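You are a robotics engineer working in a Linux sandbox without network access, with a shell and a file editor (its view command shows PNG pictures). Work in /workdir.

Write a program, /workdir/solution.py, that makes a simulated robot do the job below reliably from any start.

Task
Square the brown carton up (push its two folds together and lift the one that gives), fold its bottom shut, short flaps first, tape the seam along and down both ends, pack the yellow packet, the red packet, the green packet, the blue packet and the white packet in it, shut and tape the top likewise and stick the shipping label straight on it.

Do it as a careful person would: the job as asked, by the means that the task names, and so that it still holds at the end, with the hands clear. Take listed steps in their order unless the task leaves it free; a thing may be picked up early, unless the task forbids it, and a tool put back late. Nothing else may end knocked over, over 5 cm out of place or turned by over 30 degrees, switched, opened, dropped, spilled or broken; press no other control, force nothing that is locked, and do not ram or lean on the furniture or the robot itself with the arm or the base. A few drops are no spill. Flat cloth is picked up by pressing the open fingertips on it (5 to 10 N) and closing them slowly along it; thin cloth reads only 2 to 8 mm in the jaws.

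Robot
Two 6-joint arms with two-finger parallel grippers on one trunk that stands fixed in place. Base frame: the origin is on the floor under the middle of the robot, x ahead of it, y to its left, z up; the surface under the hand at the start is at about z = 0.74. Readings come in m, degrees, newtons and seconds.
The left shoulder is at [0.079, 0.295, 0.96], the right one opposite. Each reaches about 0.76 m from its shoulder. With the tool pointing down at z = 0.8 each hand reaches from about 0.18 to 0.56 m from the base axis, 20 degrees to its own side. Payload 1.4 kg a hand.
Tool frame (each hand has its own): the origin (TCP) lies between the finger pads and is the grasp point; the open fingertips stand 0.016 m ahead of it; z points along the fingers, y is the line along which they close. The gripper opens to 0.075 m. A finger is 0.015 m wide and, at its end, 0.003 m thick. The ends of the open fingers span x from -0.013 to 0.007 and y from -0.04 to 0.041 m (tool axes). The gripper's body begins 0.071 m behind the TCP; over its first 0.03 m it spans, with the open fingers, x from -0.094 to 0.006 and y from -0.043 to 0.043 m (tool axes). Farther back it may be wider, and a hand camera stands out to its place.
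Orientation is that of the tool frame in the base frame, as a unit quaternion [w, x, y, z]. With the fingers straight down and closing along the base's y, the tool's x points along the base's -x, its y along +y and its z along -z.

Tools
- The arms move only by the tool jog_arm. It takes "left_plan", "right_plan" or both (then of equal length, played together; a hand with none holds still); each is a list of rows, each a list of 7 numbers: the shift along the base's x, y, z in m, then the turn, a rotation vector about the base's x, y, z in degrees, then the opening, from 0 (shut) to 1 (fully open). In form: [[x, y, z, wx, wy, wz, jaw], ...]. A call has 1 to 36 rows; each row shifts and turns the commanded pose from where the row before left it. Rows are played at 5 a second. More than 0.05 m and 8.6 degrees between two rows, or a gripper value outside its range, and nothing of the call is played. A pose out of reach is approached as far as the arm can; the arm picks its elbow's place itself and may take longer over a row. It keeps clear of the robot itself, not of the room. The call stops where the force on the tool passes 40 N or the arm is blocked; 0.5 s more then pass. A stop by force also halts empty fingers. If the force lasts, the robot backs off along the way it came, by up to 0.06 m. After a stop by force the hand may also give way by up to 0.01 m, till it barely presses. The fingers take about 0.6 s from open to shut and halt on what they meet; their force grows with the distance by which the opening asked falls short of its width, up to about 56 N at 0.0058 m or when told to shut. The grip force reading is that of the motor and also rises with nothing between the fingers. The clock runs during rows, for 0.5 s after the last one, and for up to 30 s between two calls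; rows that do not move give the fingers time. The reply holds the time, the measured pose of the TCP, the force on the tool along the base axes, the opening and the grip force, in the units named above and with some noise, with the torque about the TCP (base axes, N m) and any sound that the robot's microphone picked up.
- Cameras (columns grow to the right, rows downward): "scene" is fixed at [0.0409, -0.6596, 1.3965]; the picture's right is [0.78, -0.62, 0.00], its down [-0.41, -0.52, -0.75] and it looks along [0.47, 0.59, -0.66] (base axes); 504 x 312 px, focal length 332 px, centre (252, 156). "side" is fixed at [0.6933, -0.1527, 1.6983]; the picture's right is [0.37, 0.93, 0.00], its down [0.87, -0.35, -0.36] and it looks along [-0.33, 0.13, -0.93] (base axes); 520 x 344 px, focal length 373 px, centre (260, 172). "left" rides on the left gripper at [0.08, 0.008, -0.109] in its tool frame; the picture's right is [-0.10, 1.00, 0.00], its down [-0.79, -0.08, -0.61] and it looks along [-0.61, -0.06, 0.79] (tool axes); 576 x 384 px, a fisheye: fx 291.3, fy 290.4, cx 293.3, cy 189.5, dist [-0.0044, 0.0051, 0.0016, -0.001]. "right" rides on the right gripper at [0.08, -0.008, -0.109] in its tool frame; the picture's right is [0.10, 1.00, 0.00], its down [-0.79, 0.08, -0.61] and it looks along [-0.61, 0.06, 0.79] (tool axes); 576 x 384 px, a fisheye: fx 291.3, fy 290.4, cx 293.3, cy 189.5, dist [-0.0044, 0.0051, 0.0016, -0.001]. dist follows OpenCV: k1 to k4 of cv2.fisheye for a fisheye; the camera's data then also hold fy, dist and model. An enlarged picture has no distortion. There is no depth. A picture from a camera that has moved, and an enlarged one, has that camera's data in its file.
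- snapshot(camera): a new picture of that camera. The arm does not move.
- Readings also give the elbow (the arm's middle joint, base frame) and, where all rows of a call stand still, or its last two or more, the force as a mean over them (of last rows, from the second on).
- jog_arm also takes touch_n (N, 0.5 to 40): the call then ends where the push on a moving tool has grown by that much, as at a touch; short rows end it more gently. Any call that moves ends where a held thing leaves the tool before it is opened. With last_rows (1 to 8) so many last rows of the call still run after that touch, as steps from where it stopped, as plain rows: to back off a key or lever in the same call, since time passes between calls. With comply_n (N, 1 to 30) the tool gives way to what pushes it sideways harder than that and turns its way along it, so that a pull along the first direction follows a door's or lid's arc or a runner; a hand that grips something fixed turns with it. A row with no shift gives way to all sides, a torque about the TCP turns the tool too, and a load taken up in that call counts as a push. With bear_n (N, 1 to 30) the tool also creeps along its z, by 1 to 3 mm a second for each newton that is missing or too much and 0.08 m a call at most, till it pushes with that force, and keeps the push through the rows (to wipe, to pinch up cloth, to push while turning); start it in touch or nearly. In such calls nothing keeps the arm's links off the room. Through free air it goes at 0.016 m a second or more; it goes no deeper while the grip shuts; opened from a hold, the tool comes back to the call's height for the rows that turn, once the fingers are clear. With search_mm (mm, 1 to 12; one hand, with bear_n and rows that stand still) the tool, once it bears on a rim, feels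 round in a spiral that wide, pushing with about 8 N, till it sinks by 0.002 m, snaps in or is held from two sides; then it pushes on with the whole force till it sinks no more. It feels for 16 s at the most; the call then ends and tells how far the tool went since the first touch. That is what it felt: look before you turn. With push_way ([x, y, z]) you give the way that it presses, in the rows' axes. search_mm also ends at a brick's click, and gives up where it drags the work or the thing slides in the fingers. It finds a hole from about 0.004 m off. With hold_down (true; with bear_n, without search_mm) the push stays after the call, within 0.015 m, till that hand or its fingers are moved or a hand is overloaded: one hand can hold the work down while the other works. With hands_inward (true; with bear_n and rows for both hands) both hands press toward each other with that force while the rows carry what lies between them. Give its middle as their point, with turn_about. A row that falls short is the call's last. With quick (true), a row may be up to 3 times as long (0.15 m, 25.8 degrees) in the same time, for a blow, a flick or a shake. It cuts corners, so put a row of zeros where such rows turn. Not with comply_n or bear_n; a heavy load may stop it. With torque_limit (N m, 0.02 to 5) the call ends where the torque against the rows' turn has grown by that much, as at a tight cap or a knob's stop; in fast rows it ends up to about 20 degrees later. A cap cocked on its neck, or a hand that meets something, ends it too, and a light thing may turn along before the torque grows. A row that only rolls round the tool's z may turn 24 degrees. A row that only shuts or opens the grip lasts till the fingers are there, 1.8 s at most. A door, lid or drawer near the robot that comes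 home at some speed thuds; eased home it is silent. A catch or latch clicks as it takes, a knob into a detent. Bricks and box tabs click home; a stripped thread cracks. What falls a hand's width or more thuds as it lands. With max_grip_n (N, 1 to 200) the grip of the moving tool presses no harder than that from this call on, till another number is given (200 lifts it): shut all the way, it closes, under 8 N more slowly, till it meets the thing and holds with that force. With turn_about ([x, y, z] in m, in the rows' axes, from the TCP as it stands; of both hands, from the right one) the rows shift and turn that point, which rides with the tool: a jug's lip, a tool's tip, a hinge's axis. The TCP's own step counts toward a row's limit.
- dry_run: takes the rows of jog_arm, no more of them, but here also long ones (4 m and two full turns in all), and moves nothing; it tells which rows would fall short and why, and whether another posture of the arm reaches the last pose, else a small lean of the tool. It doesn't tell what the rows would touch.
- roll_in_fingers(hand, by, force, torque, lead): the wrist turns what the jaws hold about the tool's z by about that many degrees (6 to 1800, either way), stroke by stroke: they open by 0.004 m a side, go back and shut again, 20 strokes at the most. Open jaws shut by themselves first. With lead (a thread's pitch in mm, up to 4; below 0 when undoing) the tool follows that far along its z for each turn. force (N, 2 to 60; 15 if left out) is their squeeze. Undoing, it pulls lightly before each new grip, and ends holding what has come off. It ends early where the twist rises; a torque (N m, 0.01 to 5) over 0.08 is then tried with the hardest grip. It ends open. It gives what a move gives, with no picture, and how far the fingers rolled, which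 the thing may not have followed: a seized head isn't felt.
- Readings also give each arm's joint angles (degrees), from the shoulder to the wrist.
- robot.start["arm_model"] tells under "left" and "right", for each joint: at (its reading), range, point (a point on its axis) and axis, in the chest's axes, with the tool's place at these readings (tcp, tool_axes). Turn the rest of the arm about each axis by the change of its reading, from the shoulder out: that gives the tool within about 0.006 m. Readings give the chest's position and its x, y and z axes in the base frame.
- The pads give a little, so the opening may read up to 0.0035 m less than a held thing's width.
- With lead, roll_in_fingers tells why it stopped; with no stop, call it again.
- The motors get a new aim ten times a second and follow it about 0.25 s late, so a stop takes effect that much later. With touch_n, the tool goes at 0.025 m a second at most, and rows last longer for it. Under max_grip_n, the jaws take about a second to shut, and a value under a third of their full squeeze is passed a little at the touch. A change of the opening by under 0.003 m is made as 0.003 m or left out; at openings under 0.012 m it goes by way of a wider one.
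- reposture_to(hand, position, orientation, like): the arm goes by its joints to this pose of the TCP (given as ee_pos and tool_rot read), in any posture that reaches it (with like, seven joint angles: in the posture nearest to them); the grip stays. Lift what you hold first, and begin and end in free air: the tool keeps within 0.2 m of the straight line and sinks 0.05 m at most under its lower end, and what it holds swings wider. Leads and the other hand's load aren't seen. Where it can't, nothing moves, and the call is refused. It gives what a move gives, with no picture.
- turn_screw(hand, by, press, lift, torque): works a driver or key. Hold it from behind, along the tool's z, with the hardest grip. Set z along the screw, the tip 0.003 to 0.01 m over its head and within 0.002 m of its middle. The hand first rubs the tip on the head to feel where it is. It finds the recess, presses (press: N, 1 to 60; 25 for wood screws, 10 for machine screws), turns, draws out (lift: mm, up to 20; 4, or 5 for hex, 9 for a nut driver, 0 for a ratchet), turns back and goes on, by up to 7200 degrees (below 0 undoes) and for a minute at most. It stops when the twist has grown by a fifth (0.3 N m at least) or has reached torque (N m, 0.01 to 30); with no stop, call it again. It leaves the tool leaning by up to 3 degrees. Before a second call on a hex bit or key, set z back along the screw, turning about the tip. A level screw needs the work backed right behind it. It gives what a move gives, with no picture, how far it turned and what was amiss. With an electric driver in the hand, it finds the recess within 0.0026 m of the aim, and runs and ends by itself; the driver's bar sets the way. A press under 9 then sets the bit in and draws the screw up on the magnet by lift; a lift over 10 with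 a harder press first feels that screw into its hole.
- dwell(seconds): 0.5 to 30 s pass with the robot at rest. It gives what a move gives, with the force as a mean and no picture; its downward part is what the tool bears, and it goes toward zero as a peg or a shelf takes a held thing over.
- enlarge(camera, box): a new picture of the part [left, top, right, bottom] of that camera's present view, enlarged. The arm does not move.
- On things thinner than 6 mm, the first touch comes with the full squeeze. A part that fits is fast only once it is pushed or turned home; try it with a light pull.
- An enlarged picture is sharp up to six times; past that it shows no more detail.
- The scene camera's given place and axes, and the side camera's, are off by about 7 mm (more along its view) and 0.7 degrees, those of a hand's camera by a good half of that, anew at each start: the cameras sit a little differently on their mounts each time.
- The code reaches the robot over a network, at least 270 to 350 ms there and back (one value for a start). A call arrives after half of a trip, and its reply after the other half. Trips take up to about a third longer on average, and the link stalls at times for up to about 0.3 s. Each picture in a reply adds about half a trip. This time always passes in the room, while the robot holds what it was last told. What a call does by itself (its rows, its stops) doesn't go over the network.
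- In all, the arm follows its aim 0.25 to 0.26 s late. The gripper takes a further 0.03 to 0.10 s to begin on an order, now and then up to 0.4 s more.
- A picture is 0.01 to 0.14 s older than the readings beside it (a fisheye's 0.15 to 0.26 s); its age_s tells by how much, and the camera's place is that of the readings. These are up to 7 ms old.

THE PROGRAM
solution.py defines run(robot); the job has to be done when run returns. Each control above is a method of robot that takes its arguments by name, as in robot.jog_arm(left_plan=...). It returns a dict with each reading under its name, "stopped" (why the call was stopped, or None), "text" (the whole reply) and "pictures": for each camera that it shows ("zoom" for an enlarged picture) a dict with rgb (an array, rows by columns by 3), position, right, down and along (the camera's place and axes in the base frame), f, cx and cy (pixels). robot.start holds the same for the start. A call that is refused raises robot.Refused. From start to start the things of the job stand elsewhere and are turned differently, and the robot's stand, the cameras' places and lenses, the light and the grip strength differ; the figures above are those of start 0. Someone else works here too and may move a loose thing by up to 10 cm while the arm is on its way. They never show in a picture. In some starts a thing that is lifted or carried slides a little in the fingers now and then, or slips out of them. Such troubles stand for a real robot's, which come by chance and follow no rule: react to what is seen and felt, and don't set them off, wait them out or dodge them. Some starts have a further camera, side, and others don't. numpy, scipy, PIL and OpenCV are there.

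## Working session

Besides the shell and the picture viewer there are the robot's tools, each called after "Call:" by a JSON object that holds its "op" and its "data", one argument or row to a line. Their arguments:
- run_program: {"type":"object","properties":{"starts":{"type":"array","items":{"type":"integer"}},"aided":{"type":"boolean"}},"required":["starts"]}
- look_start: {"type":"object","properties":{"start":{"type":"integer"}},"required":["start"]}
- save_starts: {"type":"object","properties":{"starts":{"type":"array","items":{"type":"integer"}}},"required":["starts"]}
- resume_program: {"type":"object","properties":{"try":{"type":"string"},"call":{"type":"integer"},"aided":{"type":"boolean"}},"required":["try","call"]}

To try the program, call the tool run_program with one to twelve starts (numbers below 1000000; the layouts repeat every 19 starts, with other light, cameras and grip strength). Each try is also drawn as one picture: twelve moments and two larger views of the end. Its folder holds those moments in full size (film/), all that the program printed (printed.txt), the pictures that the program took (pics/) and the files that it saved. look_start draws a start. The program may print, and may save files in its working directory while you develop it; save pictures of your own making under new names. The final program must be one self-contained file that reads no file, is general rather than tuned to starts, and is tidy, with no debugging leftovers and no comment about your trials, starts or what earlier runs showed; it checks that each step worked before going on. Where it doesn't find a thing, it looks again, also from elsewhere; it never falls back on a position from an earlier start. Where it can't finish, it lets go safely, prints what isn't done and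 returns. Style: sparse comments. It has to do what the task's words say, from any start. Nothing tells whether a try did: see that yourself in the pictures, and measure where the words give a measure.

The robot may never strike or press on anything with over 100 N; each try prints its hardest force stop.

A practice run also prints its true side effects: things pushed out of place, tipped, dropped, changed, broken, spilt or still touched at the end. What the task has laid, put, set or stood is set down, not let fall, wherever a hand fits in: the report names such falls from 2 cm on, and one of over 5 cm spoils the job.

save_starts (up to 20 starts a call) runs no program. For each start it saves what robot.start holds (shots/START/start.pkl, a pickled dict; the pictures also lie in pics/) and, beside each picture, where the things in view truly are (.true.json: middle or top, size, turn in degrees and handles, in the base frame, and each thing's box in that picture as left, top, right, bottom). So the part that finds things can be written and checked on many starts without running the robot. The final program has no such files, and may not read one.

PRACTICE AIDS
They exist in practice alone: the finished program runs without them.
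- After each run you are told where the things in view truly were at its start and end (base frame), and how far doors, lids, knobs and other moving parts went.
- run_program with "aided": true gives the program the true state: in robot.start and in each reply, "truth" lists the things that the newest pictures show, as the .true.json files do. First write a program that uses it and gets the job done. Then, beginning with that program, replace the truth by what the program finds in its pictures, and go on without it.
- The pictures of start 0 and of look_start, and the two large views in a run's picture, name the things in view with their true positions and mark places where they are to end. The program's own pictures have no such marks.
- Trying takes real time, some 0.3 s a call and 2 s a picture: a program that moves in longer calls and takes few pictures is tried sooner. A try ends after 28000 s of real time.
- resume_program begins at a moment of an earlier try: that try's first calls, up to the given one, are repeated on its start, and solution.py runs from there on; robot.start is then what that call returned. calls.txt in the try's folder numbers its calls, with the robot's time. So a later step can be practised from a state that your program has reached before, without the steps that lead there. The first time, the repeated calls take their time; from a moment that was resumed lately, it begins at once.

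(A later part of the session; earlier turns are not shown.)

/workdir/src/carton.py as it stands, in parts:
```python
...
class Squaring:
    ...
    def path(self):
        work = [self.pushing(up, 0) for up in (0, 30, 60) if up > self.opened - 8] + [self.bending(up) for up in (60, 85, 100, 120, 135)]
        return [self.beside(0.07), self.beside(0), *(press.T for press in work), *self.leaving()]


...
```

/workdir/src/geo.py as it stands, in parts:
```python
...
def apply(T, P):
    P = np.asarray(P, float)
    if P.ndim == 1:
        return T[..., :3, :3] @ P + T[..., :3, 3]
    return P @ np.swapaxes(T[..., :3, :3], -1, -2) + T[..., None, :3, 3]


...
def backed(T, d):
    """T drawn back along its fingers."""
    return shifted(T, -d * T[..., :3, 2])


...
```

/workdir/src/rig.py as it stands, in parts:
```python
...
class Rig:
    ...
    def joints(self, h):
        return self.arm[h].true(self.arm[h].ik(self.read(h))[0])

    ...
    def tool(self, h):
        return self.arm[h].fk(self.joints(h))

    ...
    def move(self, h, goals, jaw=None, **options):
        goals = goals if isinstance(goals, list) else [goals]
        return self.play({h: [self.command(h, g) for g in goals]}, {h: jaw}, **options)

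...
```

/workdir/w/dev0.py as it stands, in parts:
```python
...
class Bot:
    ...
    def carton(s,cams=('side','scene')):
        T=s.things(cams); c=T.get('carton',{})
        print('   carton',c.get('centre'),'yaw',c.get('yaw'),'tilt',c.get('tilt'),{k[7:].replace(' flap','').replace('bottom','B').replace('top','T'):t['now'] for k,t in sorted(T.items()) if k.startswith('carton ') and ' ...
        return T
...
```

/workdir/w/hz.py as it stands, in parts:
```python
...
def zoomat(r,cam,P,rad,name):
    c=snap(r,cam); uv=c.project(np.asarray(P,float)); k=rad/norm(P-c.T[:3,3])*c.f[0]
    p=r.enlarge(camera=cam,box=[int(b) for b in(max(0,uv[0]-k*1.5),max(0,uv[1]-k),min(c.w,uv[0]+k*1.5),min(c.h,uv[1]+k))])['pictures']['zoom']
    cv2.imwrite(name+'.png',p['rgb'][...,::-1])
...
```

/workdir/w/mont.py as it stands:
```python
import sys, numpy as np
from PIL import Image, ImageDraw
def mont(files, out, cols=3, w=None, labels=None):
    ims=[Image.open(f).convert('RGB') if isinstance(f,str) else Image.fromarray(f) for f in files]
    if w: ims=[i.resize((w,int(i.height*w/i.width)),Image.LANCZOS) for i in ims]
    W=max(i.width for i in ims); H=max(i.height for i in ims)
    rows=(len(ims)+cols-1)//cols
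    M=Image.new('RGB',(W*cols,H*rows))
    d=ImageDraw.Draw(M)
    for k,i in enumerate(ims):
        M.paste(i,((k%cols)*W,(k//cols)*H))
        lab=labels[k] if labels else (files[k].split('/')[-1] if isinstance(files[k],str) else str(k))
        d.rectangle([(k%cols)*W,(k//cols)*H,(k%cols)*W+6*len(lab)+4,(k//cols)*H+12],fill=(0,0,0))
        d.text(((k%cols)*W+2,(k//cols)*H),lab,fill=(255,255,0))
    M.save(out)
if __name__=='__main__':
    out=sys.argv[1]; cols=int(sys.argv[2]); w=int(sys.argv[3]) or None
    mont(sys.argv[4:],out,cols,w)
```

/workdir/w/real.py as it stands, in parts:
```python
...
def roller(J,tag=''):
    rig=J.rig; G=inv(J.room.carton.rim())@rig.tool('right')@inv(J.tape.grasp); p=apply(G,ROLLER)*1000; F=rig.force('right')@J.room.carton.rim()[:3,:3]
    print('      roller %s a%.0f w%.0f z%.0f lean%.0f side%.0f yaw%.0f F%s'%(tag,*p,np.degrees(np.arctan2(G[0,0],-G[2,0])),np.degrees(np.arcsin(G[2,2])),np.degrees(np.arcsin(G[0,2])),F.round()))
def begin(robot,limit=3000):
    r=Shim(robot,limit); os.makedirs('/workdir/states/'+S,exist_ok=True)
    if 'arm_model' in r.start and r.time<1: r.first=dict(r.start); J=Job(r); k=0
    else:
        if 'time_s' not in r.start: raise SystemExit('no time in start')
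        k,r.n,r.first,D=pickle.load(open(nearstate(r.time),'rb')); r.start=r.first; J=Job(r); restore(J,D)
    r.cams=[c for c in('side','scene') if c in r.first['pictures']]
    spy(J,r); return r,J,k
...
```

Call:
{"op": "resume_program", "data": {
  "try": "083_start5",
  "call": 192,
  "aided": true
}}

```text
start 5: the program ran to its end; ended at 599 s after 48 calls; force stops 0; side effects: none; picture: runs/084_start5/film.png
truly, at the start (base frame, m): brown carton middle [0.415, -0.193, 0.742], turned -93.0 degrees; yellow packet middle [0.315, 0.009, 0.757], turned 111.0 degrees; brown carton inside top [0.371, -0.191, 0.828], turned -93.0 degrees; red packet middle [0.354, 0.14, 0.757], turned 165.0 degrees; green packet middle [0.471, 0.009, 0.757], turned 63.0 degrees; blue packet middle [0.453, 0.129, 0.757], turned -85.0 degrees; white packet middle [0.639, -0.169, 0.757], turned -111.0 degrees; shipping label middle [0.706, 0.071, 0.815], turned -119.0 degrees; brown carton left bottom flap middle [0.327, -0.153, 0.749], turned to 0.0 degrees (shut 90.0, open 0.0); brown carton front bottom flap middle [0.321, -0.188, 0.742], turned to 0.0 degrees (shut 90.0, open 0.0); brown carton left wall middle [0.417, -0.158, 0.749], turned to 2.0 degrees (shut 90.0, open 0.0); brown carton back bottom flap middle [0.312, -0.357, 0.752], turned to 0.0 degrees (shut 90.0, open 0.0); brown carton left top flap middle [0.507, -0.163, 0.749], turned to 0.0 degrees (shut 90.0, open 0.0); brown carton back wall middle [0.405, -0.363, 0.752], turned to 178.0 degrees (shut 90.0, open 0.0); brown carton front top flap middle [0.509, -0.199, 0.742], turned to 0.0 degrees (shut 90.0, open 0.0); brown carton back top flap middle [0.499, -0.368, 0.752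], turned to 0.0 degrees (shut 90.0, open 0.0)
truly, at the end (base frame, m): brown carton middle [0.382, -0.255, 0.876], turned -37.0 degrees; yellow packet middle [0.329, 0.051, 0.757], turned 179.0 degrees; brown carton inside top [0.434, -0.186, 0.921], turned -37.0 degrees; red packet middle [0.354, 0.14, 0.757], turned 165.0 degrees; green packet middle [0.554, 0.077, 0.757], turned 41.0 degrees; blue packet middle [0.453, 0.129, 0.757], turned -85.0 degrees; white packet middle [0.347, 0.224, 0.757], turned 0.0 degrees; shipping label middle [0.706, 0.071, 0.815], turned -119.0 degrees; brown carton left bottom flap middle [0.373, -0.141, 0.923], turned to 89.9 degrees (shut 90.0, open 0.0); brown carton left wall middle [0.339, -0.114, 0.876], turned to 88.0 degrees (shut 90.0, open 0.0); brown carton front bottom flap middle [0.408, -0.221, 0.927], turned to 90.2 degrees (shut 90.0, open 0.0); brown carton right bottom flap middle [0.501, -0.233, 0.923], turned to 89.9 degrees (shut 90.0, open 0.0); brown carton back bottom flap middle [0.465, -0.154, 0.927], turned to 90.2 degrees (shut 90.0, open 0.0); brown carton right wall middle [0.534, -0.26, 0.876], turned to 88.0 degrees (shut 90.0, open 0.0); brown carton left top flap middle [0.339, -0.114, 0.787], turned to -0.0 degrees (shut 90.0, open 0.0); brown carton back wall middle [0.491, -0.12, 0.876], turned to 92.0 degrees (shut 90.0, open 0.0)
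truly, parts that move: brown carton left bottom flap turns from 90 (shut) to 0 (open) degrees: 0 at the start, 0 to 90 on the way, 89.9 at the end; brown carton front bottom flap turns from 90 (shut) to 0 (open) degrees: 0 at the start, 0 to 90.3 on the way, 90.2 at the end; brown carton left wall turns from 90 (shut) to 0 (open) degrees: 2 at the start, 2 to 88 on the way, 88 at the end; brown carton back bottom flap turns from 90 (shut) to 0 (open) degrees: 0 at the start, 0 to 90.2 on the way, 90.2 at the end; brown carton left top flap turns from 90 (shut) to 0 (open) degrees: 0 at the start, 0 to 0 on the way, -0 at the end; brown carton back wall turns from 90 (shut) to 0 (open) degrees: 178 at the start, 92 to 178 on the way, 92 at the end; brown carton front top flap turns from 90 (shut) to 0 (open) degrees: 0 at the start, 0 to 0.7 on the way, 0.7 at the end; brown carton back top flap turns from 90 (shut) to 0 (open) degrees: 0 at the start, -1.7 to 0.4 on the way, 0.4 at the end
```

```bash
cd /workdir; ./lg 084 '.' 120 260; cd $(./last); python3 ../../w/mont.py m.jpg 2 576 leftend.jpg rightend.jpg
```

```text
state /workdir/states/5/495.6.pkl 495.6
      roller (0.136, -0.056, 0, 8) a133 w8 z-54 lean1 side-1 yaw2 F[14.  1. -3.]
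      roller (0.136, -0.04, 0, 8) a133 w10 z-40 lean1 side-1 yaw2 F[ 9.  0. -8.]
      roller (0.136, -0.025, 0, 8) a133 w10 z-25 lean1 side-1 yaw2 F[ 8.  1. -9.]
      roller (0.136, -0.01, 0, 8) a133 w10 z-9 lean1 side-1 yaw2 F[ 7.  1. -9.]
      roller (0.137, -0.01, 0, 0) a139 w3 z-7 lean1 side-0 yaw1 F[-2.  0. -8.]
      roller (0.139, 0.016, 0) a141 w2 z21 lean1 side-0 yaw0 F[-9. -2. -8.]
      roller (0.118, 0.018, 0) a115 w-1 z19 lean-1 side0 yaw1 F[10.  2. -0.]
   >> 510s ['heard: rip']
      roller (0.116, 0.013, 0, 0, 7) a115 w0 z12 lean-1 side0 yaw0 F[6. 1. 6.]
   >> 512s ['heard: rip']
      roller (0.09, 0.013, 0, 1, 7) a92 w3 z12 lean0 side-0 yaw1 F[7. 1. 5.]
   >> 514s ['heard: rip']
      roller (0.05, 0.013, 0, 1, 7) a52 w3 z13 lean0 side-0 yaw1 F[5. 1. 6.]
   >> 517s ['heard: rip, rip']
      roller (-0.01, 0.013, 0, 1, 7) a-8 w2 z13 lean0 side-0 yaw1 F[5. 2. 3.]
   >> 532s ['heard: rip']
      roller (-0.035, 0.013, 12, 1, 7) a-41 w3 z14 lean11 side-0 yaw1 F[3. 3. 2.]
   >> 535s ['heard: rip, rip']
      roller (-0.06, 0.013, 24, 1, 7) a-63 w5 z13 lean23 side-1 yaw2 F[2. 2. 6.]
   >> 538s ['heard: rip']
      roller (-0.085, 0.013, 36, 1, 7) a-91 w6 z14 lean35 side-1 yaw2 F[1. 1. 5.]
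   >> 540s ['heard: rip']
      roller (-0.11, 0.013, 48, 1, 7) a-114 w5 z14 lean48 side0 yaw2 F[ 1. -0.  6.]
      roller (-0.125, 0.012, 48, 1, 3) a-126 w4 z14 lean48 side-0 yaw2 F[ 1. -0.  1.]
      roller (-0.142, 0.008, 48) a-140 w-1 z5 lean48 side1 yaw1 F[ 3. -3. -7.]
      roller (-0.146, -0.008, 48) a-144 w-1 z-8 lean48 side1 yaw1 F[ 2. -0.  1.]
      roller (-0.136, -0.01, 48, -5) a-125 w-5 z-6 lean48 side0 yaw-2 F[-8.  4. -1.]
   >> 549s ['heard: rip']
      roller (-0.136, -0.025, 48, -5, 1) a-122 w-8 z-24 lean49 side1 yaw-2 F[-3. -1.  1.]
   >> 550s ['heard: rip']
      roller (-0.136, -0.04, 48, -5, 1) a-122 w-8 z-38 lean49 side1 yaw-2 F[-3.  0.  0.]
      roller (-0.136, -0.054, 48, -5, 1) a-122 w-9 z-53 lean49 side1 yaw-2 F[-2.  0. -0.]
      roller (-0.136, -0.054, 42, -5) a-122 w-2 z-47 lean43 side-1 yaw-2 F[-6.  1. -8.]
   >> 555s ['heard: snap']
      roller (-0.136, -0.054, 36, -5) a-119 w-2 z-46 lean38 side-1 yaw-2 F[-7.  2. -7.]
      roller (-0.136, -0.054, 30, -5) a-121 w1 z-46 lean32 side-1 yaw-2 F[-6.  4. -6.]
      roller (-0.136, -0.054, 24, -5) a-120 w4 z-45 lean26 side-2 yaw-2 F[-7.  1. -8.]
      roller (-0.15, -0.05, 30) a-148 w-4 z-53 lean30 side1 yaw0 F[ 2. -3. -5.]
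      roller (-0.17, -0.04, 30) a-168 w1 z-39 lean30 side-0 yaw1 F[ 3. -3. -8.]
  #235 fit True q0.81 (0.438 -0.187 -36 sh0 S e90 n90 f90) err[ 2  0 -1] dyaw0.5 tilt90 bB=90 bW=92 fB=90 lB=90 lW=88 rB=90 rW=88 cpu0.1
== step 7  call 240 t599
```

View /workdir/runs/084_start5/m.jpg

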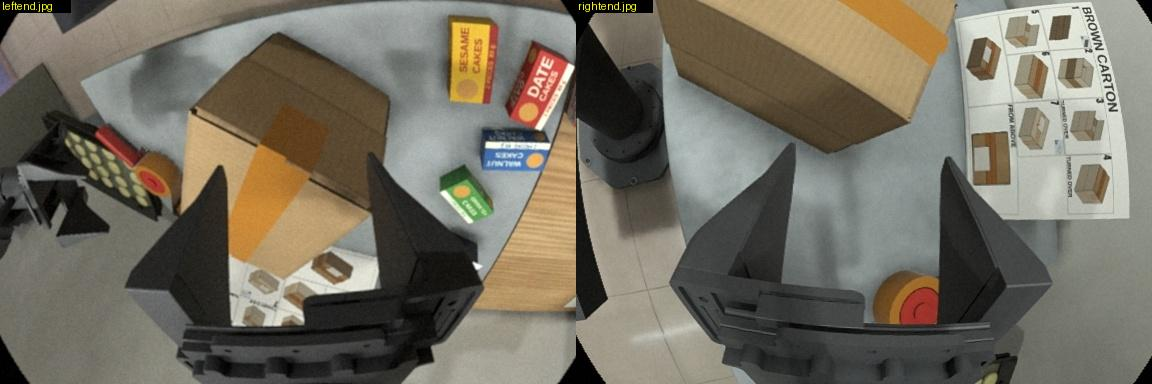

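```bash
cd /workdir; cat > solution.py <<'E'
import sys; sys.path.insert(0,'/workdir/w')
import real
from real import *
def run(robot):
    r,J,k=real.begin(robot); rig=J.rig; room=J.room; tp=J.tape; carton=room.carton
    def go(rows,**k):
        for row in rows:
            rig.move('right',tp.roller(carton,*row),step=.008,hold=1,turn=4); roller(J,str(row)); print('         q',rig.joints('right').round())
    L=-12
    go([(.15,-.056,L),(.14,-.056,L),(0.136, -0.056, L, 6), (0.136, -0.04, L, 6), (0.136, -0.025, L, 6), (0.136,-.01,L,6),(0.137, -.01, L, 0), (0.139, 0.016, L),(0.118, 0.018, L/2), (0.116, 0.013, 0, 0, 7),(.09,.013,0,1,7),(.05,.013,0,1,7),(-.01,.013,0,1,7)])
    rig.move('right',tp.roller(carton,-.01,.03,0))
    P=apply(carton.rim(),vec(.125,0,-.03))
    zoomat(r,'side',P,.06,'z1')
    rig.move('left', backed(rig.tool('left'), 0.04))
    rig.move('right',tp.roller(carton,-.0,.14,-10)); zoomat(r,'side',P,.06,'z2')
E
```

```text
(no output)
```

Call:
{"op": "resume_program", "data": {
  "try": "083_start5",
  "call": 192,
  "aided": true
}}

```text
start 5: the program ran to its end; ended at 527 s after 20 calls; force stops 0; side effects: ct gun is still touched; picture: runs/085_start5/film.png
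truly, at the start (base frame, m): brown carton middle [0.415, -0.193, 0.742], turned -93.0 degrees; yellow packet middle [0.315, 0.009, 0.757], turned 111.0 degrees; brown carton inside top [0.371, -0.191, 0.828], turned -93.0 degrees; red packet middle [0.354, 0.14, 0.757], turned 165.0 degrees; green packet middle [0.471, 0.009, 0.757], turned 63.0 degrees; blue packet middle [0.453, 0.129, 0.757], turned -85.0 degrees; white packet middle [0.639, -0.169, 0.757], turned -111.0 degrees; shipping label middle [0.706, 0.071, 0.815], turned -119.0 degrees; brown carton left bottom flap middle [0.327, -0.153, 0.749], turned to 0.0 degrees (shut 90.0, open 0.0); brown carton front bottom flap middle [0.321, -0.188, 0.742], turned to 0.0 degrees (shut 90.0, open 0.0); brown carton left wall middle [0.417, -0.158, 0.749], turned to 2.0 degrees (shut 90.0, open 0.0); brown carton back bottom flap middle [0.312, -0.357, 0.752], turned to 0.0 degrees (shut 90.0, open 0.0); brown carton left top flap middle [0.507, -0.163, 0.749], turned to 0.0 degrees (shut 90.0, open 0.0); brown carton back wall middle [0.405, -0.363, 0.752], turned to 178.0 degrees (shut 90.0, open 0.0); brown carton front top flap middle [0.509, -0.199, 0.742], turned to 0.0 degrees (shut 90.0, open 0.0); brown carton back top flap middle [0.499, -0.368, 0.752], turned to 0.0 degrees (shut 90.0, open 0.0)
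truly, at the end (base frame, m): brown carton middle [0.354, -0.243, 0.876], turned -42.0 degrees; yellow packet middle [0.329, 0.051, 0.757], turned 179.0 degrees; brown carton inside top [0.412, -0.179, 0.921], turned -42.0 degrees; red packet middle [0.354, 0.14, 0.757], turned 165.0 degrees; green packet middle [0.554, 0.077, 0.757], turned 41.0 degrees; blue packet middle [0.453, 0.129, 0.757], turned -85.0 degrees; white packet middle [0.347, 0.224, 0.757], turned 0.0 degrees; shipping label middle [0.706, 0.071, 0.815], turned -119.0 degrees; brown carton left bottom flap middle [0.355, -0.129, 0.923], turned to 90.0 degrees (shut 90.0, open 0.0); red tape gun middle [0.476, -0.229, 1.199], turned 123.0 degrees; brown carton left wall middle [0.325, -0.099, 0.876], turned to 87.9 degrees (shut 90.0, open 0.0); brown carton back bottom flap middle [0.446, -0.151, 0.927], turned to 90.3 degrees (shut 90.0, open 0.0); brown carton front bottom flap middle [0.383, -0.211, 0.927], turned to 90.3 degrees (shut 90.0, open 0.0); brown carton back wall middle [0.475, -0.119, 0.876], turned to 92.1 degrees (shut 90.0, open 0.0); brown carton left top flap middle [0.325, -0.099, 0.787], turned to -0.0 degrees (shut 90.0, open 0.0); brown carton right bottom flap middle [0.474, -0.233, 0.923], turned to 90.0 degrees (shut 90.0, open 0.0)
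truly, parts that move: brown carton left bottom flap turns from 90 (shut) to 0 (open) degrees: 0 at the start, 0 to 90 on the way, 90 at the end; brown carton front bottom flap turns from 90 (shut) to 0 (open) degrees: 0 at the start, 0 to 90.3 on the way, 90.3 at the end; brown carton left wall turns from 90 (shut) to 0 (open) degrees: 2 at the start, 2 to 87.9 on the way, 87.9 at the end; brown carton back bottom flap turns from 90 (shut) to 0 (open) degrees: 0 at the start, 0 to 90.3 on the way, 90.3 at the end; brown carton left top flap turns from 90 (shut) to 0 (open) degrees: 0 at the start, 0 to 0 on the way, -0 at the end; brown carton back wall turns from 90 (shut) to 0 (open) degrees: 178 at the start, 92.1 to 178 on the way, 92.1 at the end; brown carton front top flap turns from 90 (shut) to 0 (open) degrees: 0 at the start, 0 to 0 on the way, 0 at the end; brown carton back top flap turns from 90 (shut) to 0 (open) degrees: 0 at the start, 0 to 0 on the way, 0 at the end
```

```bash
cd /workdir; ./lg 085 '.' 120 260; cd $(./last); python3 ../../w/mont.py m.jpg 2 576 z1.png z2.png
```

```text
state /workdir/states/5/495.6.pkl 495.6
      roller (0.15, -0.056, -12) a157 w2 z-52 lean-11 side-0 yaw0 F[-10.  -2.  -7.]
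         q [-19.  30.  83.   3.  22. -14.]
      roller (0.14, -0.056, -12) a139 w-0 z-55 lean-12 side0 yaw0 F[11.  2. -2.]
         q [-19.  29.  86.   3.  22. -13.]
      roller (0.136, -0.056, -12, 6) a135 w5 z-56 lean-12 side-0 yaw1 F[15.  1. -3.]
         q [-18.  28.  87.   1.  21. -13.]
      roller (0.136, -0.04, -12, 6) a135 w7 z-41 lean-11 side-1 yaw2 F[ 5.  0. -9.]
         q [-18.  27.  85.   4.  21. -13.]
      roller (0.136, -0.025, -12, 6) a135 w7 z-26 lean-12 side-1 yaw1 F[ 6.  1. -9.]
         q [-18.  27.  82.   7.  21. -13.]
      roller (0.136, -0.01, -12, 6) a135 w7 z-11 lean-12 side-1 yaw1 F[ 6.  1. -9.]
         q [-18.  27.  79.  10.  21. -13.]
      roller (0.137, -0.01, -12, 0) a140 w1 z-8 lean-12 side-0 yaw0 F[ 3.  1. -4.]
         q [-18.  27.  78.  11.  22. -13.]
      roller (0.139, 0.016, -12) a141 w1 z20 lean-11 side-0 yaw0 F[-11.  -1.  -9.]
         q [-19.  27.  71.  18.  22. -13.]
      roller (0.118, 0.018, -6.0) a113 w-1 z19 lean-7 side-0 yaw1 F[10.  2. -1.]
         q [-16.  17.  84.  14.  24. -16.]
   >> 514s ['heard: rip']
      roller (0.116, 0.013, 0, 0, 7) a110 w-0 z12 lean-2 side-0 yaw0 F[ 6. -0.  7.]
         q [-15.  11.  93.   8.  27. -18.]
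   >> 516s ['heard: rip']
      roller (0.09, 0.013, 0, 1, 7) a92 w3 z12 lean0 side-0 yaw1 F[6. 1. 6.]
         q [-13.   6.  99.   5.  29. -18.]
   >> 518s ['heard: rip']
      roller (0.05, 0.013, 0, 1, 7) a54 w3 z13 lean0 side-0 yaw1 F[7. 2. 4.]
         q [ -9.  -2. 107.   3.  32. -17.]
   >> 520s ['heard: rip, rip']
      roller (-0.01, 0.013, 0, 1, 7) a-7 w1 z13 lean0 side-0 yaw1 F[5. 1. 6.]
         q [ -3. -13. 118.   1.  38. -13.]
   >> 526s ['heard: snap']
```

View /workdir/runs/085_start5/m.jpg

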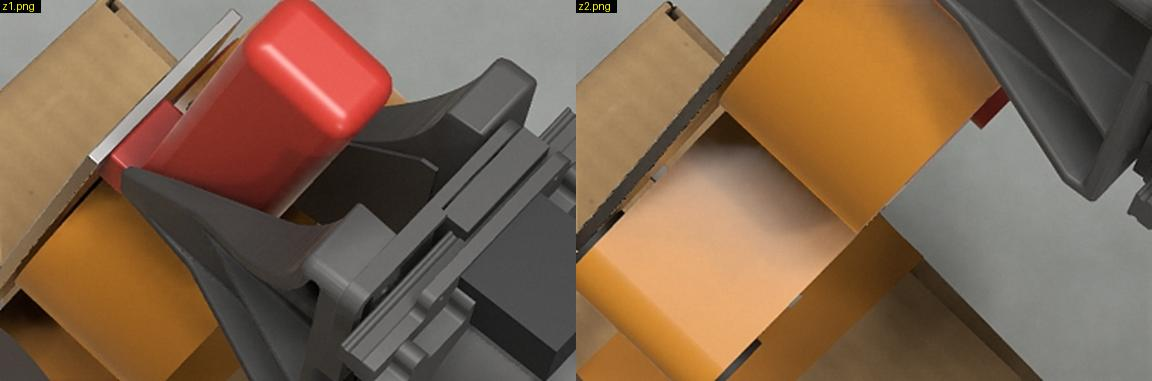

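```bash
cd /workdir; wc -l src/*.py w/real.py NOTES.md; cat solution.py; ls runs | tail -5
```

```text
   162 src/arm.py
   374 src/carton.py
   214 src/eyes.py
   162 src/geo.py
   127 src/job.py
   246 src/rig.py
   213 src/room.py
   111 src/shapes.py
   149 src/sight.py
   371 src/things.py
    98 w/real.py
    76 NOTES.md
  2303 total
import sys; sys.path.insert(0,'/workdir/w')
import real
from real import *
def run(robot):
    r,J,k=real.begin(robot); rig=J.rig; room=J.room; tp=J.tape; carton=room.carton
    def go(rows,**k):
        for row in rows:
            rig.move('right',tp.roller(carton,*row),step=.008,hold=1,turn=4); roller(J,str(row)); print('         q',rig.joints('right').round())
    L=-12
    go([(.15,-.056,L),(.14,-.056,L),(0.136, -0.056, L, 6), (0.136, -0.04, L, 6), (0.136, -0.025, L, 6), (0.136,-.01,L,6),(0.137, -.01, L, 0), (0.139, 0.016, L),(0.118, 0.018, L/2), (0.116, 0.013, 0, 0, 7),(.09,.013,0,1,7),(.05,.013,0,1,7),(-.01,.013,0,1,7)])
    rig.move('right',tp.roller(carton,-.01,.03,0))
    P=apply(carton.rim(),vec(.125,0,-.03))
    zoomat(r,'side',P,.06,'z1')
    rig.move('left', backed(rig.tool('left'), 0.04))
    rig.move('right',tp.roller(carton,-.0,.14,-10)); zoomat(r,'side',P,.06,'z2')
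081_start5
082_start5
083_start5
084_start5
085_start5
```

```bash
cd /workdir; cat src/things.py
```

```text
from carton import *

# ---------------------------------------------------------------- packets

SLOTS = {'yellow': (0.053, 0.031), 'red': (0.053, -0.031), 'green': (-0.053, 0.031), 'blue': (-0.053, -0.031), 'white': (0, 0)}
FLOOR = TABLE + 0.007


def hover(T, d=0.08):
    return shifted(T, d * unit(Z - T[..., :3, 2]))


def approach(T):
    return np.stack([T, hover(T, 0.03)], -3)


def packet_grasp(size, flip=0, pitch=0, along=0.0, deep=0.009, side=0, twist=0):
    return placed(0, 0, 0, flip + twist) @ pose((along, 0, size[2] / 2 - deep), tool(-Z - X * tan(pitch) - Y * tan(side), X))


def packet_load(size, grasp):
    radius = size.min() / 2
    middles = grid(*[np.linspace(radius - s / 2, s / 2 - radius, math.ceil(s / radius) - 1) for s in size])
    return Load(np.pad(apply(inv(grasp), middles), ((0, 0), (0, 1)), constant_values=radius), 0.8, inv(grasp)[:3, 3])


class PacketWork:
    def __init__(self, rig, room):
        self.rig, self.room = rig, room
        self.held = None

    def grasps(self, h, colour):
        """Ways in which this hand can take the packet, the best first: (as it is approached, as it is then held)."""
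        size = self.room.size[colour]
        ways = grid((0, 180), (0, 15, -15, 30, -30, 42, 54), (0,), (0.009, 0.002), (0, 12, -12), (0, 12, -12))
        G = np.array([packet_grasp(size, *way) for way in ways])
        ease = self.rig.ease(h, approach(self.room.where[colour] @ G), 0.07, [colour], floor=TABLE)
        cost = np.abs(ways) @ (0, 0.08, 0, -700, 0.4, 0.4) - np.minimum(ease, 10)
        return [(G[k], packet_grasp(size, *ways[k, :4])) for k in np.argsort(cost) if ease[k] > 1.5]

    def free_places(self, colour, region, z=TABLE):
        """Poses on the table at which the packet keeps clear of everything."""
        room, size = self.room, self.room.size[colour]
        x, y, yaw = grid(np.arange(room.edge + 0.04, 0.62, 0.025), np.arange(-0.3, room.wood + 0.06, 0.025), range(0, 360, 20)).T
        places = placed(x, y, z + size[2] / 2, yaw)[region(x, y)]
        rim = apply(places, traced(rectangle(-0.5, 0.5, -0.5, 0.5, 0), 3) * size)
        boxes = self.rig.boxes([colour] + ['carton'] * (z > TABLE))
        clear = np.min([box.distance(rim).min(-1) for box in boxes], 0)
        return places[(clear > 0.022) & (rim[..., 0].min(-1) > room.edge + 0.005)]

    def pick(self, h, colour, grasp, held):
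        rig, room = self.rig, self.room
        before = room.where[colour]
        rig.park(OTHER[h])
        rig.travel(h, hover(before @ grasp), STROKE, hold=1)
        if not room.check(h, colour):
            require(shift_between(before, room.where[colour]) < 0.02, f'the {colour} packet has moved')
            rig.travel(h, hover(before @ grasp))
        now = room.where[colour]
        G = now @ placed(0, 0, 0, 180 * (now[:3, 0] @ before[:3, 0] < 0)) @ grasp
        rig.move(h, [hover(G, 0.035), G], step=0.015, hold=1)
        width = rig.grip(h, 0, 8, hold=7)
        if abs(width - room.size[colour][1]) > 0.006:
            room.missing.add(colour)
            raise Trouble(f'the {colour} packet is not in the fingers')
        self.held, rig.load[h] = (h, colour, held), packet_load(room.size[colour], held)
        del rig.things[colour]
        rig.move(h, rig.arm[h].nearest(hover(G, 0.05), keep=2), step=0.02)

    def set_down(self, place):
        rig, (h, colour, held) = self.rig, self.held
        D = shifted(place @ held, Z * 0.001)
        rig.travel(h, hover(D, 0.05))
        rig.move(h, [hover(D, 0.025), D], step=0.012, hold=1)
        rig.grip(h, 0.072)
        self.held, rig.load[h] = None, Load()
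        self.room.put(colour, place)
        rig.move(h, rig.arm[h].nearest(hover(D, 0.06), keep=2))

    def free_hand(self):
        """Sets down the packet that is held, or notes that it has been lost."""
        rig, (h, colour, held) = self.rig, self.held
        place = rig.tool(h) @ inv(held)
        if abs(rig.opening(h) - self.room.size[colour][1]) < 0.008:
            places = self.free_places(colour, lambda x, y: y > -0.1)
            free = self.best_place(h, colour, held, places, norm(places[:, :2, 3] - place[:2, 3]))
            if free is not None:
                self.set_down(free)
        else:
            self.held, rig.load[h] = None, Load()
            self.room.lose(colour, place[:3, 3])

    def best_place(self, h, colour, held, places, cost):
        ease = self.rig.ease(h, approach(places @ held), 0.072, [colour], floor=TABLE) if len(places) else np.zeros(0)
        return places[np.argmin(np.where(ease > 5, cost - 0.003 * np.minimum(ease, 15), 9))] if (ease > 5).any() else None

    def move(self, h, colour, places, cost):
        """Takes the packet to the cheapest of these places; False if this hand can't."""
        for grasp, held in self.grasps(h, colour)[:12]:
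            place = self.best_place(h, colour, held, places, cost)
            if place is not None:
                self.pick(h, colour, grasp, held)
                self.set_down(place)
                return True
        return False

    def clear_away(self, in_the_way):
        """Moves packets to the left, out of the way and into the left hand's reach."""
        room = self.room
        for _ in range(12):
            stray = [c for c in COLOURS if in_the_way(room.where[c], room.size[c]) or not self.grasps('left', c)]
            if not stray:
                return
            for colour in stray:
                places = self.free_places(colour, lambda x, y: y > -0.05)
                places = places[~in_the_way(places, room.size[colour] + 0.02)]
                if self.move('left', colour, places, norm(places[:, :2, 3] - room.where[colour][:2, 3]) - 0.5 * places[:, 1, 3]):
                    break
                if room.where[colour][0, 3] > room.carton.x + 0.1:
                    flat = room.carton.at(TABLE)
                    places = self.free_places(colour, lambda x, y: (np.abs(apply(inv(flat), np.c_[x, y, 0 * x])[:, :2])
                                                                    < (0.15, 0.08)).all(1), TABLE + 0.012)
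                    if self.move('right', colour, places, norm(places[:, :2, 3] - (0.3, 0.1))):
                        break
            else:
                raise Trouble(f'the {stray[0]} packet cannot be moved')

    def slot(self, colour):
        """Where the packet goes in the carton, and how the right hand has to hold it for that."""
        (a, w), size = SLOTS[colour], self.room.size[colour]
        below = max(self.room.size[c][2] for c in COLOURS[:4]) if colour == 'white' else 0
        place = self.room.carton.at(FLOOR + below + size[2] / 2) @ pose((a, w, 0.003 * (w != 0)), rot(X, 8 * np.sign(w)) @ rot(Z, 180))
        return place, (15 * np.sign(a), (0, 0.026, -0.018)[int(np.sign(a))] * size[0] / PACKET[0])

    def pack(self, colour):
        rig, room = self.rig, self.room
        style = self.slot(colour)[1]

        def handy(places):
            G = np.array([packet_grasp(room.size[colour], flip, *style) for flip in (0, 180)])
            return G, rig.ease('right', approach(places[..., None, :, :] @ G), 0.07, [colour], floor=TABLE)

        if handy(room.where[colour])[1].max() < 2.5:
            places = self.free_places(colour, lambda x, y: y < 0.2)
            ease = handy(places)[1].max(-1)
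            places, ease = places[ease > 7], ease[ease > 7]
            if not self.move('left', colour, places, 0.3 * norm(places[:, :2, 3] - room.where[colour][:2, 3]) - 0.005 * np.minimum(ease, 20)):
                self.make_room(colour)
        G, ease = handy(room.where[colour])
        self.pick('right', colour, G[ease.argmax()], G[ease.argmax()])
        place = self.slot(colour)[0]
        D = place @ packet_grasp(room.size[colour], 0, *style)
        entry = shifted(D, -room.carton.at(0)[:3, 1] * SLOTS[colour][1] / 2)
        way = [rig.arm['right'].nearest(shifted(entry, Z * (z - entry[2, 3])), 0 * Z, 6) for z in (0.975, 0.91, max(0.85, D[2, 3] + 0.05))]
        way += [shifted(D, Z * 0.035)]
        rig.travel('right', way[0])
        rig.move('right', way[1:], step=0.02)
        rig.move('right', shifted(D, Z * 0.002), step=0.01, hold=1)
        rig.grip('right', room.size[colour][1] + 0.008)
        self.held, rig.load['right'] = None, Load()
        room.where[colour] = place
        rig.move('right', way[::-1], step=0.025)

    def make_room(self, colour):
        """Moves the packet that lies nearest to where the hands meet to the far left."""
        room = self.room
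        others = sorted((c for c in COLOURS if c != colour and c in self.rig.things), key=lambda c: norm(room.where[c][:2, 3] - (0.33, 0.03)))
        for other in others:
            places = self.free_places(other, lambda x, y: (y > 0.18) | (x > 0.5))
            if self.move('left', other, places, norm(places[:, :2, 3] - room.where[other][:2, 3])):
                break
        raise Trouble(f'there was no place to hand the {colour} packet over')


# ---------------------------------------------------------------- tape

def gun_grasp(tilt, along, height, camera):
    return pose((along, -0.017, height), tool(vec(sin(tilt), 0, -cos(tilt)), camera))


TURNING, TAPING = gun_grasp(30, -0.052, -0.004, -X), gun_grasp(10, -0.042, -0.007, X)
GUN_GRASPS = (TURNING, TAPING, gun_grasp(45, -0.052, -0.004, -X), gun_grasp(30, -0.045, -0.005, X))
GUN_BALLS = np.array([(*p, 0.03) for p in [*circle(ROLL, 0.028, 6), (0.115, -0.03, 0), (0.128, -0.04, 0), (-0.085, -0.017, 0), (-0.13, -0.017, 0)]])


def gun_load(grasp):
    return Load(carried(inv(grasp), GUN_BALLS), 4.7, apply(inv(grasp), 0.02 * X))


class TapeWork:
    def __init__(self, rig, room):
        self.rig, self.room = rig, room
        self.home = self.rest = self.grasp = None

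    def take(self, grasp):
        rig, room = self.rig, self.room
        before = room.where['gun']
        rig.travel('right', shifted(before @ grasp, Z * 0.1), 0.055, hold=1)
        if not room.check('right', 'gun'):
            require(self.reach(room.where['gun'], grasp) > 1, 'the tape gun has moved')
            rig.travel('right', shifted(room.where['gun'] @ grasp, Z * 0.08), 0.055)
        G = room.where['gun'] @ grasp
        rig.move('right', shifted(G, Z * 0.045), 0.055)
        rig.move('right', G, step=0.01, hold=1)
        width = rig.grip('right', 0, 200, hold=4)
        require(0.015 < width < 0.03, 'the tape gun is not in the fingers')
        self.home = room.where['gun'] if self.home is None else self.home
        self.grasp, rig.load['right'] = grasp, gun_load(grasp)
        del rig.things['gun']
        rig.move('right', shifted(G, Z * 0.025), step=0.01)

    def put(self, T):
        rig, G = self.rig, T @ self.grasp
        if norm((G - rig.tool('right'))[:3, 3]) > 0.13:
            rig.travel('right', shifted(G, Z * 0.06))
        rig.move('right', shifted(G, Z * 0.025), step=0.015, turn=5)
        rig.move('right', G, step=0.008, hold=1)
        self.grasp, rig.load['right'] = None, Load()
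        rig.move('right', G, hold=1)
        rig.grip('right', 0.055)
        self.room.put('gun', T)
        rig.move('right', rig.arm['right'].nearest(shifted(G, Z * 0.09), keep=2))

    def free_hand(self):
        """Lays the gun down, or notes that it has been lost."""
        rig = self.rig
        if 0.015 < rig.opening('right') < 0.03:
            self.put(self.rest)
        else:
            self.room.lose('gun', (rig.tool('right') @ inv(self.grasp))[:3, 3])
            self.grasp, rig.load['right'] = None, Load()

    def reach(self, T, grasp):
        return self.rig.ease('right', [shifted(T @ grasp, Z * up) for up in (0, 0.06)], 0.055, ['gun'])

    def bring(self, target):
        """Lays the gun at the target, in several goes if the wrist can't turn so far in one."""
        for _ in range(4):
            gun = self.room.where['gun']
            if norm((gun - target)[:2, 3]) < 0.012 and angle(gun, target) < 6:
                return
            ways = [(grasp, blend(gun, target, s)) for s in (1, 0.7, 0.4) for grasp in GUN_GRASPS]
            grasp, T = first_that_fits(ways, lambda way: min(self.reach(gun, way[0]), self.reach(way[1], way[0])), 4, 'move the tape gun')
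            self.take(grasp)
            self.put(T)
        raise Trouble('the tape gun cannot be brought to its place')

    def turn_ready(self, keep_off):
        """Turns the gun on the table so that it can be taken for taping, and clear of these spheres."""
        rig, room, gun = self.rig, self.room, self.room.where['gun']
        steps = grid((0, 0.03, -0.03, 0.06, -0.06, 0.1, -0.1), (0, -0.015, -0.03, -0.045, 0.03, 0.06, -0.09), range(-20, 90, 5))
        steps = steps[np.argsort(np.abs(steps) @ (600, 1000, 1))]
        places = [shifted(about(apply(gun, ROLL), Z, turn) @ gun, (dx, dy, 0)) for dx, dy, turn in steps]

        def ease(T):
            roll = apply(T, ROLL)
            if roll[1] < room.right_edge + 0.04 or roll[0] < room.edge + 0.08 or self.reach(T, TAPING) < 1:
                return -1
            return min(self.reach(T, TURNING), self.reach(T, TAPING), 1000 * box_gap(keep_off, room.parts('gun', T)) + 2,
                       1000 * box_gap(carried(T, GUN_BALLS), rig.boxes(['gun'])) + 10)

        self.rest = first_that_fits(places, ease, 9, 'lay the tape gun ready')
        self.bring(self.rest)

    def turn_back(self):
        self.bring(self.home)

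    def roller(self, carton, a, z, lean, push=0, press=0):
        """The gun with its roller's middle at a, z; push is toward the carton's left end."""
        R, rim = rot(-Y, lean) @ np.column_stack([-Z, X, -Y]), carton.rim()
        G = rim @ pose(vec(a, 0, z) - R @ ROLLER, R)
        return Press(G @ (TAPING if self.grasp is None else self.grasp), rim[:3, :3] @ vec(-push, 0, -press), apply(G, ROLLER))

    def strokes(self, carton):
        """Up the right end and onto the top; along it and down the left end; cut and away."""
        start = [(0.19, 0.02, 0), (0.17, -0.052, 0), (0.14, -0.052, 0)]
        first = [(0.136, -0.052, 0, 6), (0.136, -0.052, 0, 6), (0.136, -0.02, 0, 6, -1), (0.136, 0, 0, 5, -1), (0.132, 0.018, 0, 2),
                 (0.118, 0.02, 0), (0.116, 0.014, 0, 0, 7), (0.116, 0.014, 0, 0, 7), (0.03, 0.014, 3, 1, 7)]
        second = [(0.03 - 0.14 * s, 0.014, 3 + 45 * s, 1, 7) for s in np.linspace(0, 1, 15)]
        second += [(-0.125, 0.012, 48, 1, 3), (-0.142, 0.008, 48), (-0.146, -0.008, 48), (-0.146, -0.008, 48), (-0.136, -0.01, 48, -5),
                   (-0.136, -0.01, 48, -5), (-0.136, -0.052, 48, -5, 1), (-0.136, -0.052, 48, -5, 1)]
        cut = [(-0.136, -0.052, lean, -5) for lean in (42, 36, 30, 24, 24)] + [(-0.15, -0.05, 30), (-0.17, -0.04, 30)]
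        away = [(-0.17, 0.04, 30), (-0.05, 0.06, 15), (0.1, 0.06, 0)]
        return [[self.roller(carton, *row) for row in rows] for rows in (start, first, second, cut, away)]

    def steady(self, carton, z=0.0, force=0):
        T = carton.rim() @ tip(vec(-0.036, 0.065, z), tool(-Z + level(-70) * tan(27), level(-70)))
        return Press(T, -Z * force)

    def ease(self, carton):
        return min(self.rig.ease('right', sum(self.strokes(carton), [])[::2], 0.022, ['carton', 'gun', *COLOURS], gun_load(TAPING).balls),
                   self.rig.ease('left', [self.steady(carton)], 0, ['carton']))

    def tape(self):
        rig, carton = self.rig, self.room.carton
        self.take(TAPING)
        start, first, second, cut, away = self.strokes(carton)
        rig.travel('right', start[0].T)
        rig.move('right', start[1:], step=0.012)
        rig.move('right', first, step=0.008, turn=3)
        rig.move('left', backed(rig.tool('left'), 0.04))
        rig.travel('left', self.steady(carton, 0.035).T, 0)
        rig.move('left', [self.steady(carton), self.steady(carton, 0, 10)], step=0.012, turn=3)
        rig.move('right', second, step=0.008, turn=4)
        rig.move('right', cut, step=0.008, turn=3)
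        rig.move('right', away, step=0.02, turn=5)
        rig.move('left', [self.steady(carton), backed(self.steady(carton).T, 0.05)], step=0.02)
        self.put(self.rest)


# ---------------------------------------------------------------- label

def label_grasp(y, z, pitch, twist, side):
    return pose((0, y, z), rot(X, -pitch) @ rot(Z, twist) @ tool(Y, side * X))


class LabelWork:
    def __init__(self, rig, room):
        self.rig, self.room = rig, room

    def laid(self, across):
        return self.room.carton.rim() @ placed(0, across, 0, -90)

    def laying(self, across, twist, side):
        return [self.laid(across) @ label_grasp(y, z, 25, twist, side) for y, z in
                ((-0.041, 0.09), (-0.044, 0.045), (-0.048, 0.02), (-0.083, 0.024), (-0.13, 0.07))]

    def peeling(self, pitch, twist, side):
        return [self.room.where['label'] @ label_grasp(y, z, pitch, twist, side) for y, z in
                ((-0.11, 0.01), (-0.082, 0), (-0.052, 0), (-0.056, 0.015), (-0.06, 0.04), (-0.06, 0.09))]

    def dab(self, across, points, force=7):
        rig = self.rig
        for y, x in points:
            T = rig.arm['right'].nearest(tip(apply(self.laid(across), (x, y, 0)), self.room.carton.rim()[:3, :3] @ leaning(-15)), keep=8)
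            if norm((rig.tool('right') - T)[:3, 3]) > 0.1:
                rig.travel('right', shifted(T, Z * 0.04), 0)
            rig.move('right', [shifted(rig.tool('right'), Z * 0.015), shifted(T, Z * 0.015)], step=0.02)
            rig.move('right', [T, Press(T, -Z * force)], step=0.008, hold=1)

    def stick(self):
        rig, room = self.rig, self.room
        rig.park('right')
        if not room.again('label', room.look(['left'] * 2, room.parts('label', room.where['label'])[1].corners(), ignore=['label'])):
            room.hunt('label')

        def ease(way):
            pitch, twist, side, across = way
            return min(rig.ease('left', self.peeling(pitch, twist, side), 0.024, ['label'], floor=TABLE),
                       rig.ease('left', self.laying(across, twist, side), 0.014, ['carton']))

        ways = [(pitch, twist, side, across) for twist in (0, 15, -15, 30, -30) for pitch in (14, 20, 26)
                for side in (-1, 1) for across in (-0.044, 0.044)]
        pitch, twist, side, across = first_that_fits(ways, ease, 8, 'take the label')
        peeling, laying = self.peeling(pitch, twist, side), self.laying(across, twist, side)
        rig.travel('left', peeling[0], 0.026)
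        rig.move('left', peeling[1:3], step=0.008, hold=1)
        rig.grip('left', 0, 20, hold=6)
        rig.move('left', peeling[3:], step=0.008)
        rig.load['left'] = Load(carried(inv(label_grasp(-0.052, 0, 0, twist, side)),
                                        np.array([(x, y, z, 0.02) for x in (-0.02, 0.02) for y, z in ((0, -0.008), (0.035, -0.022))])))
        rig.travel('left', laying[0])
        rig.load['left'] = Load()
        rig.move('left', laying[1:3], step=0.008, hold=1)
        self.dab(across, [(0.04, 0), (0, 0)])
        rig.grip('left', 0.014, hold=4)
        rig.move('left', laying[3], step=0.005, hold=1)
        rig.move('left', laying[4], step=0.02)
        rig.park('left')
        self.dab(across, [(-0.04, 0), (-0.044, 0.026), (0, 0.026), (0.044, 0.026), (0.044, -0.026), (0, -0.026), (-0.044, -0.026)])
        rig.move('right', shifted(rig.tool('right'), Z * 0.04))
```

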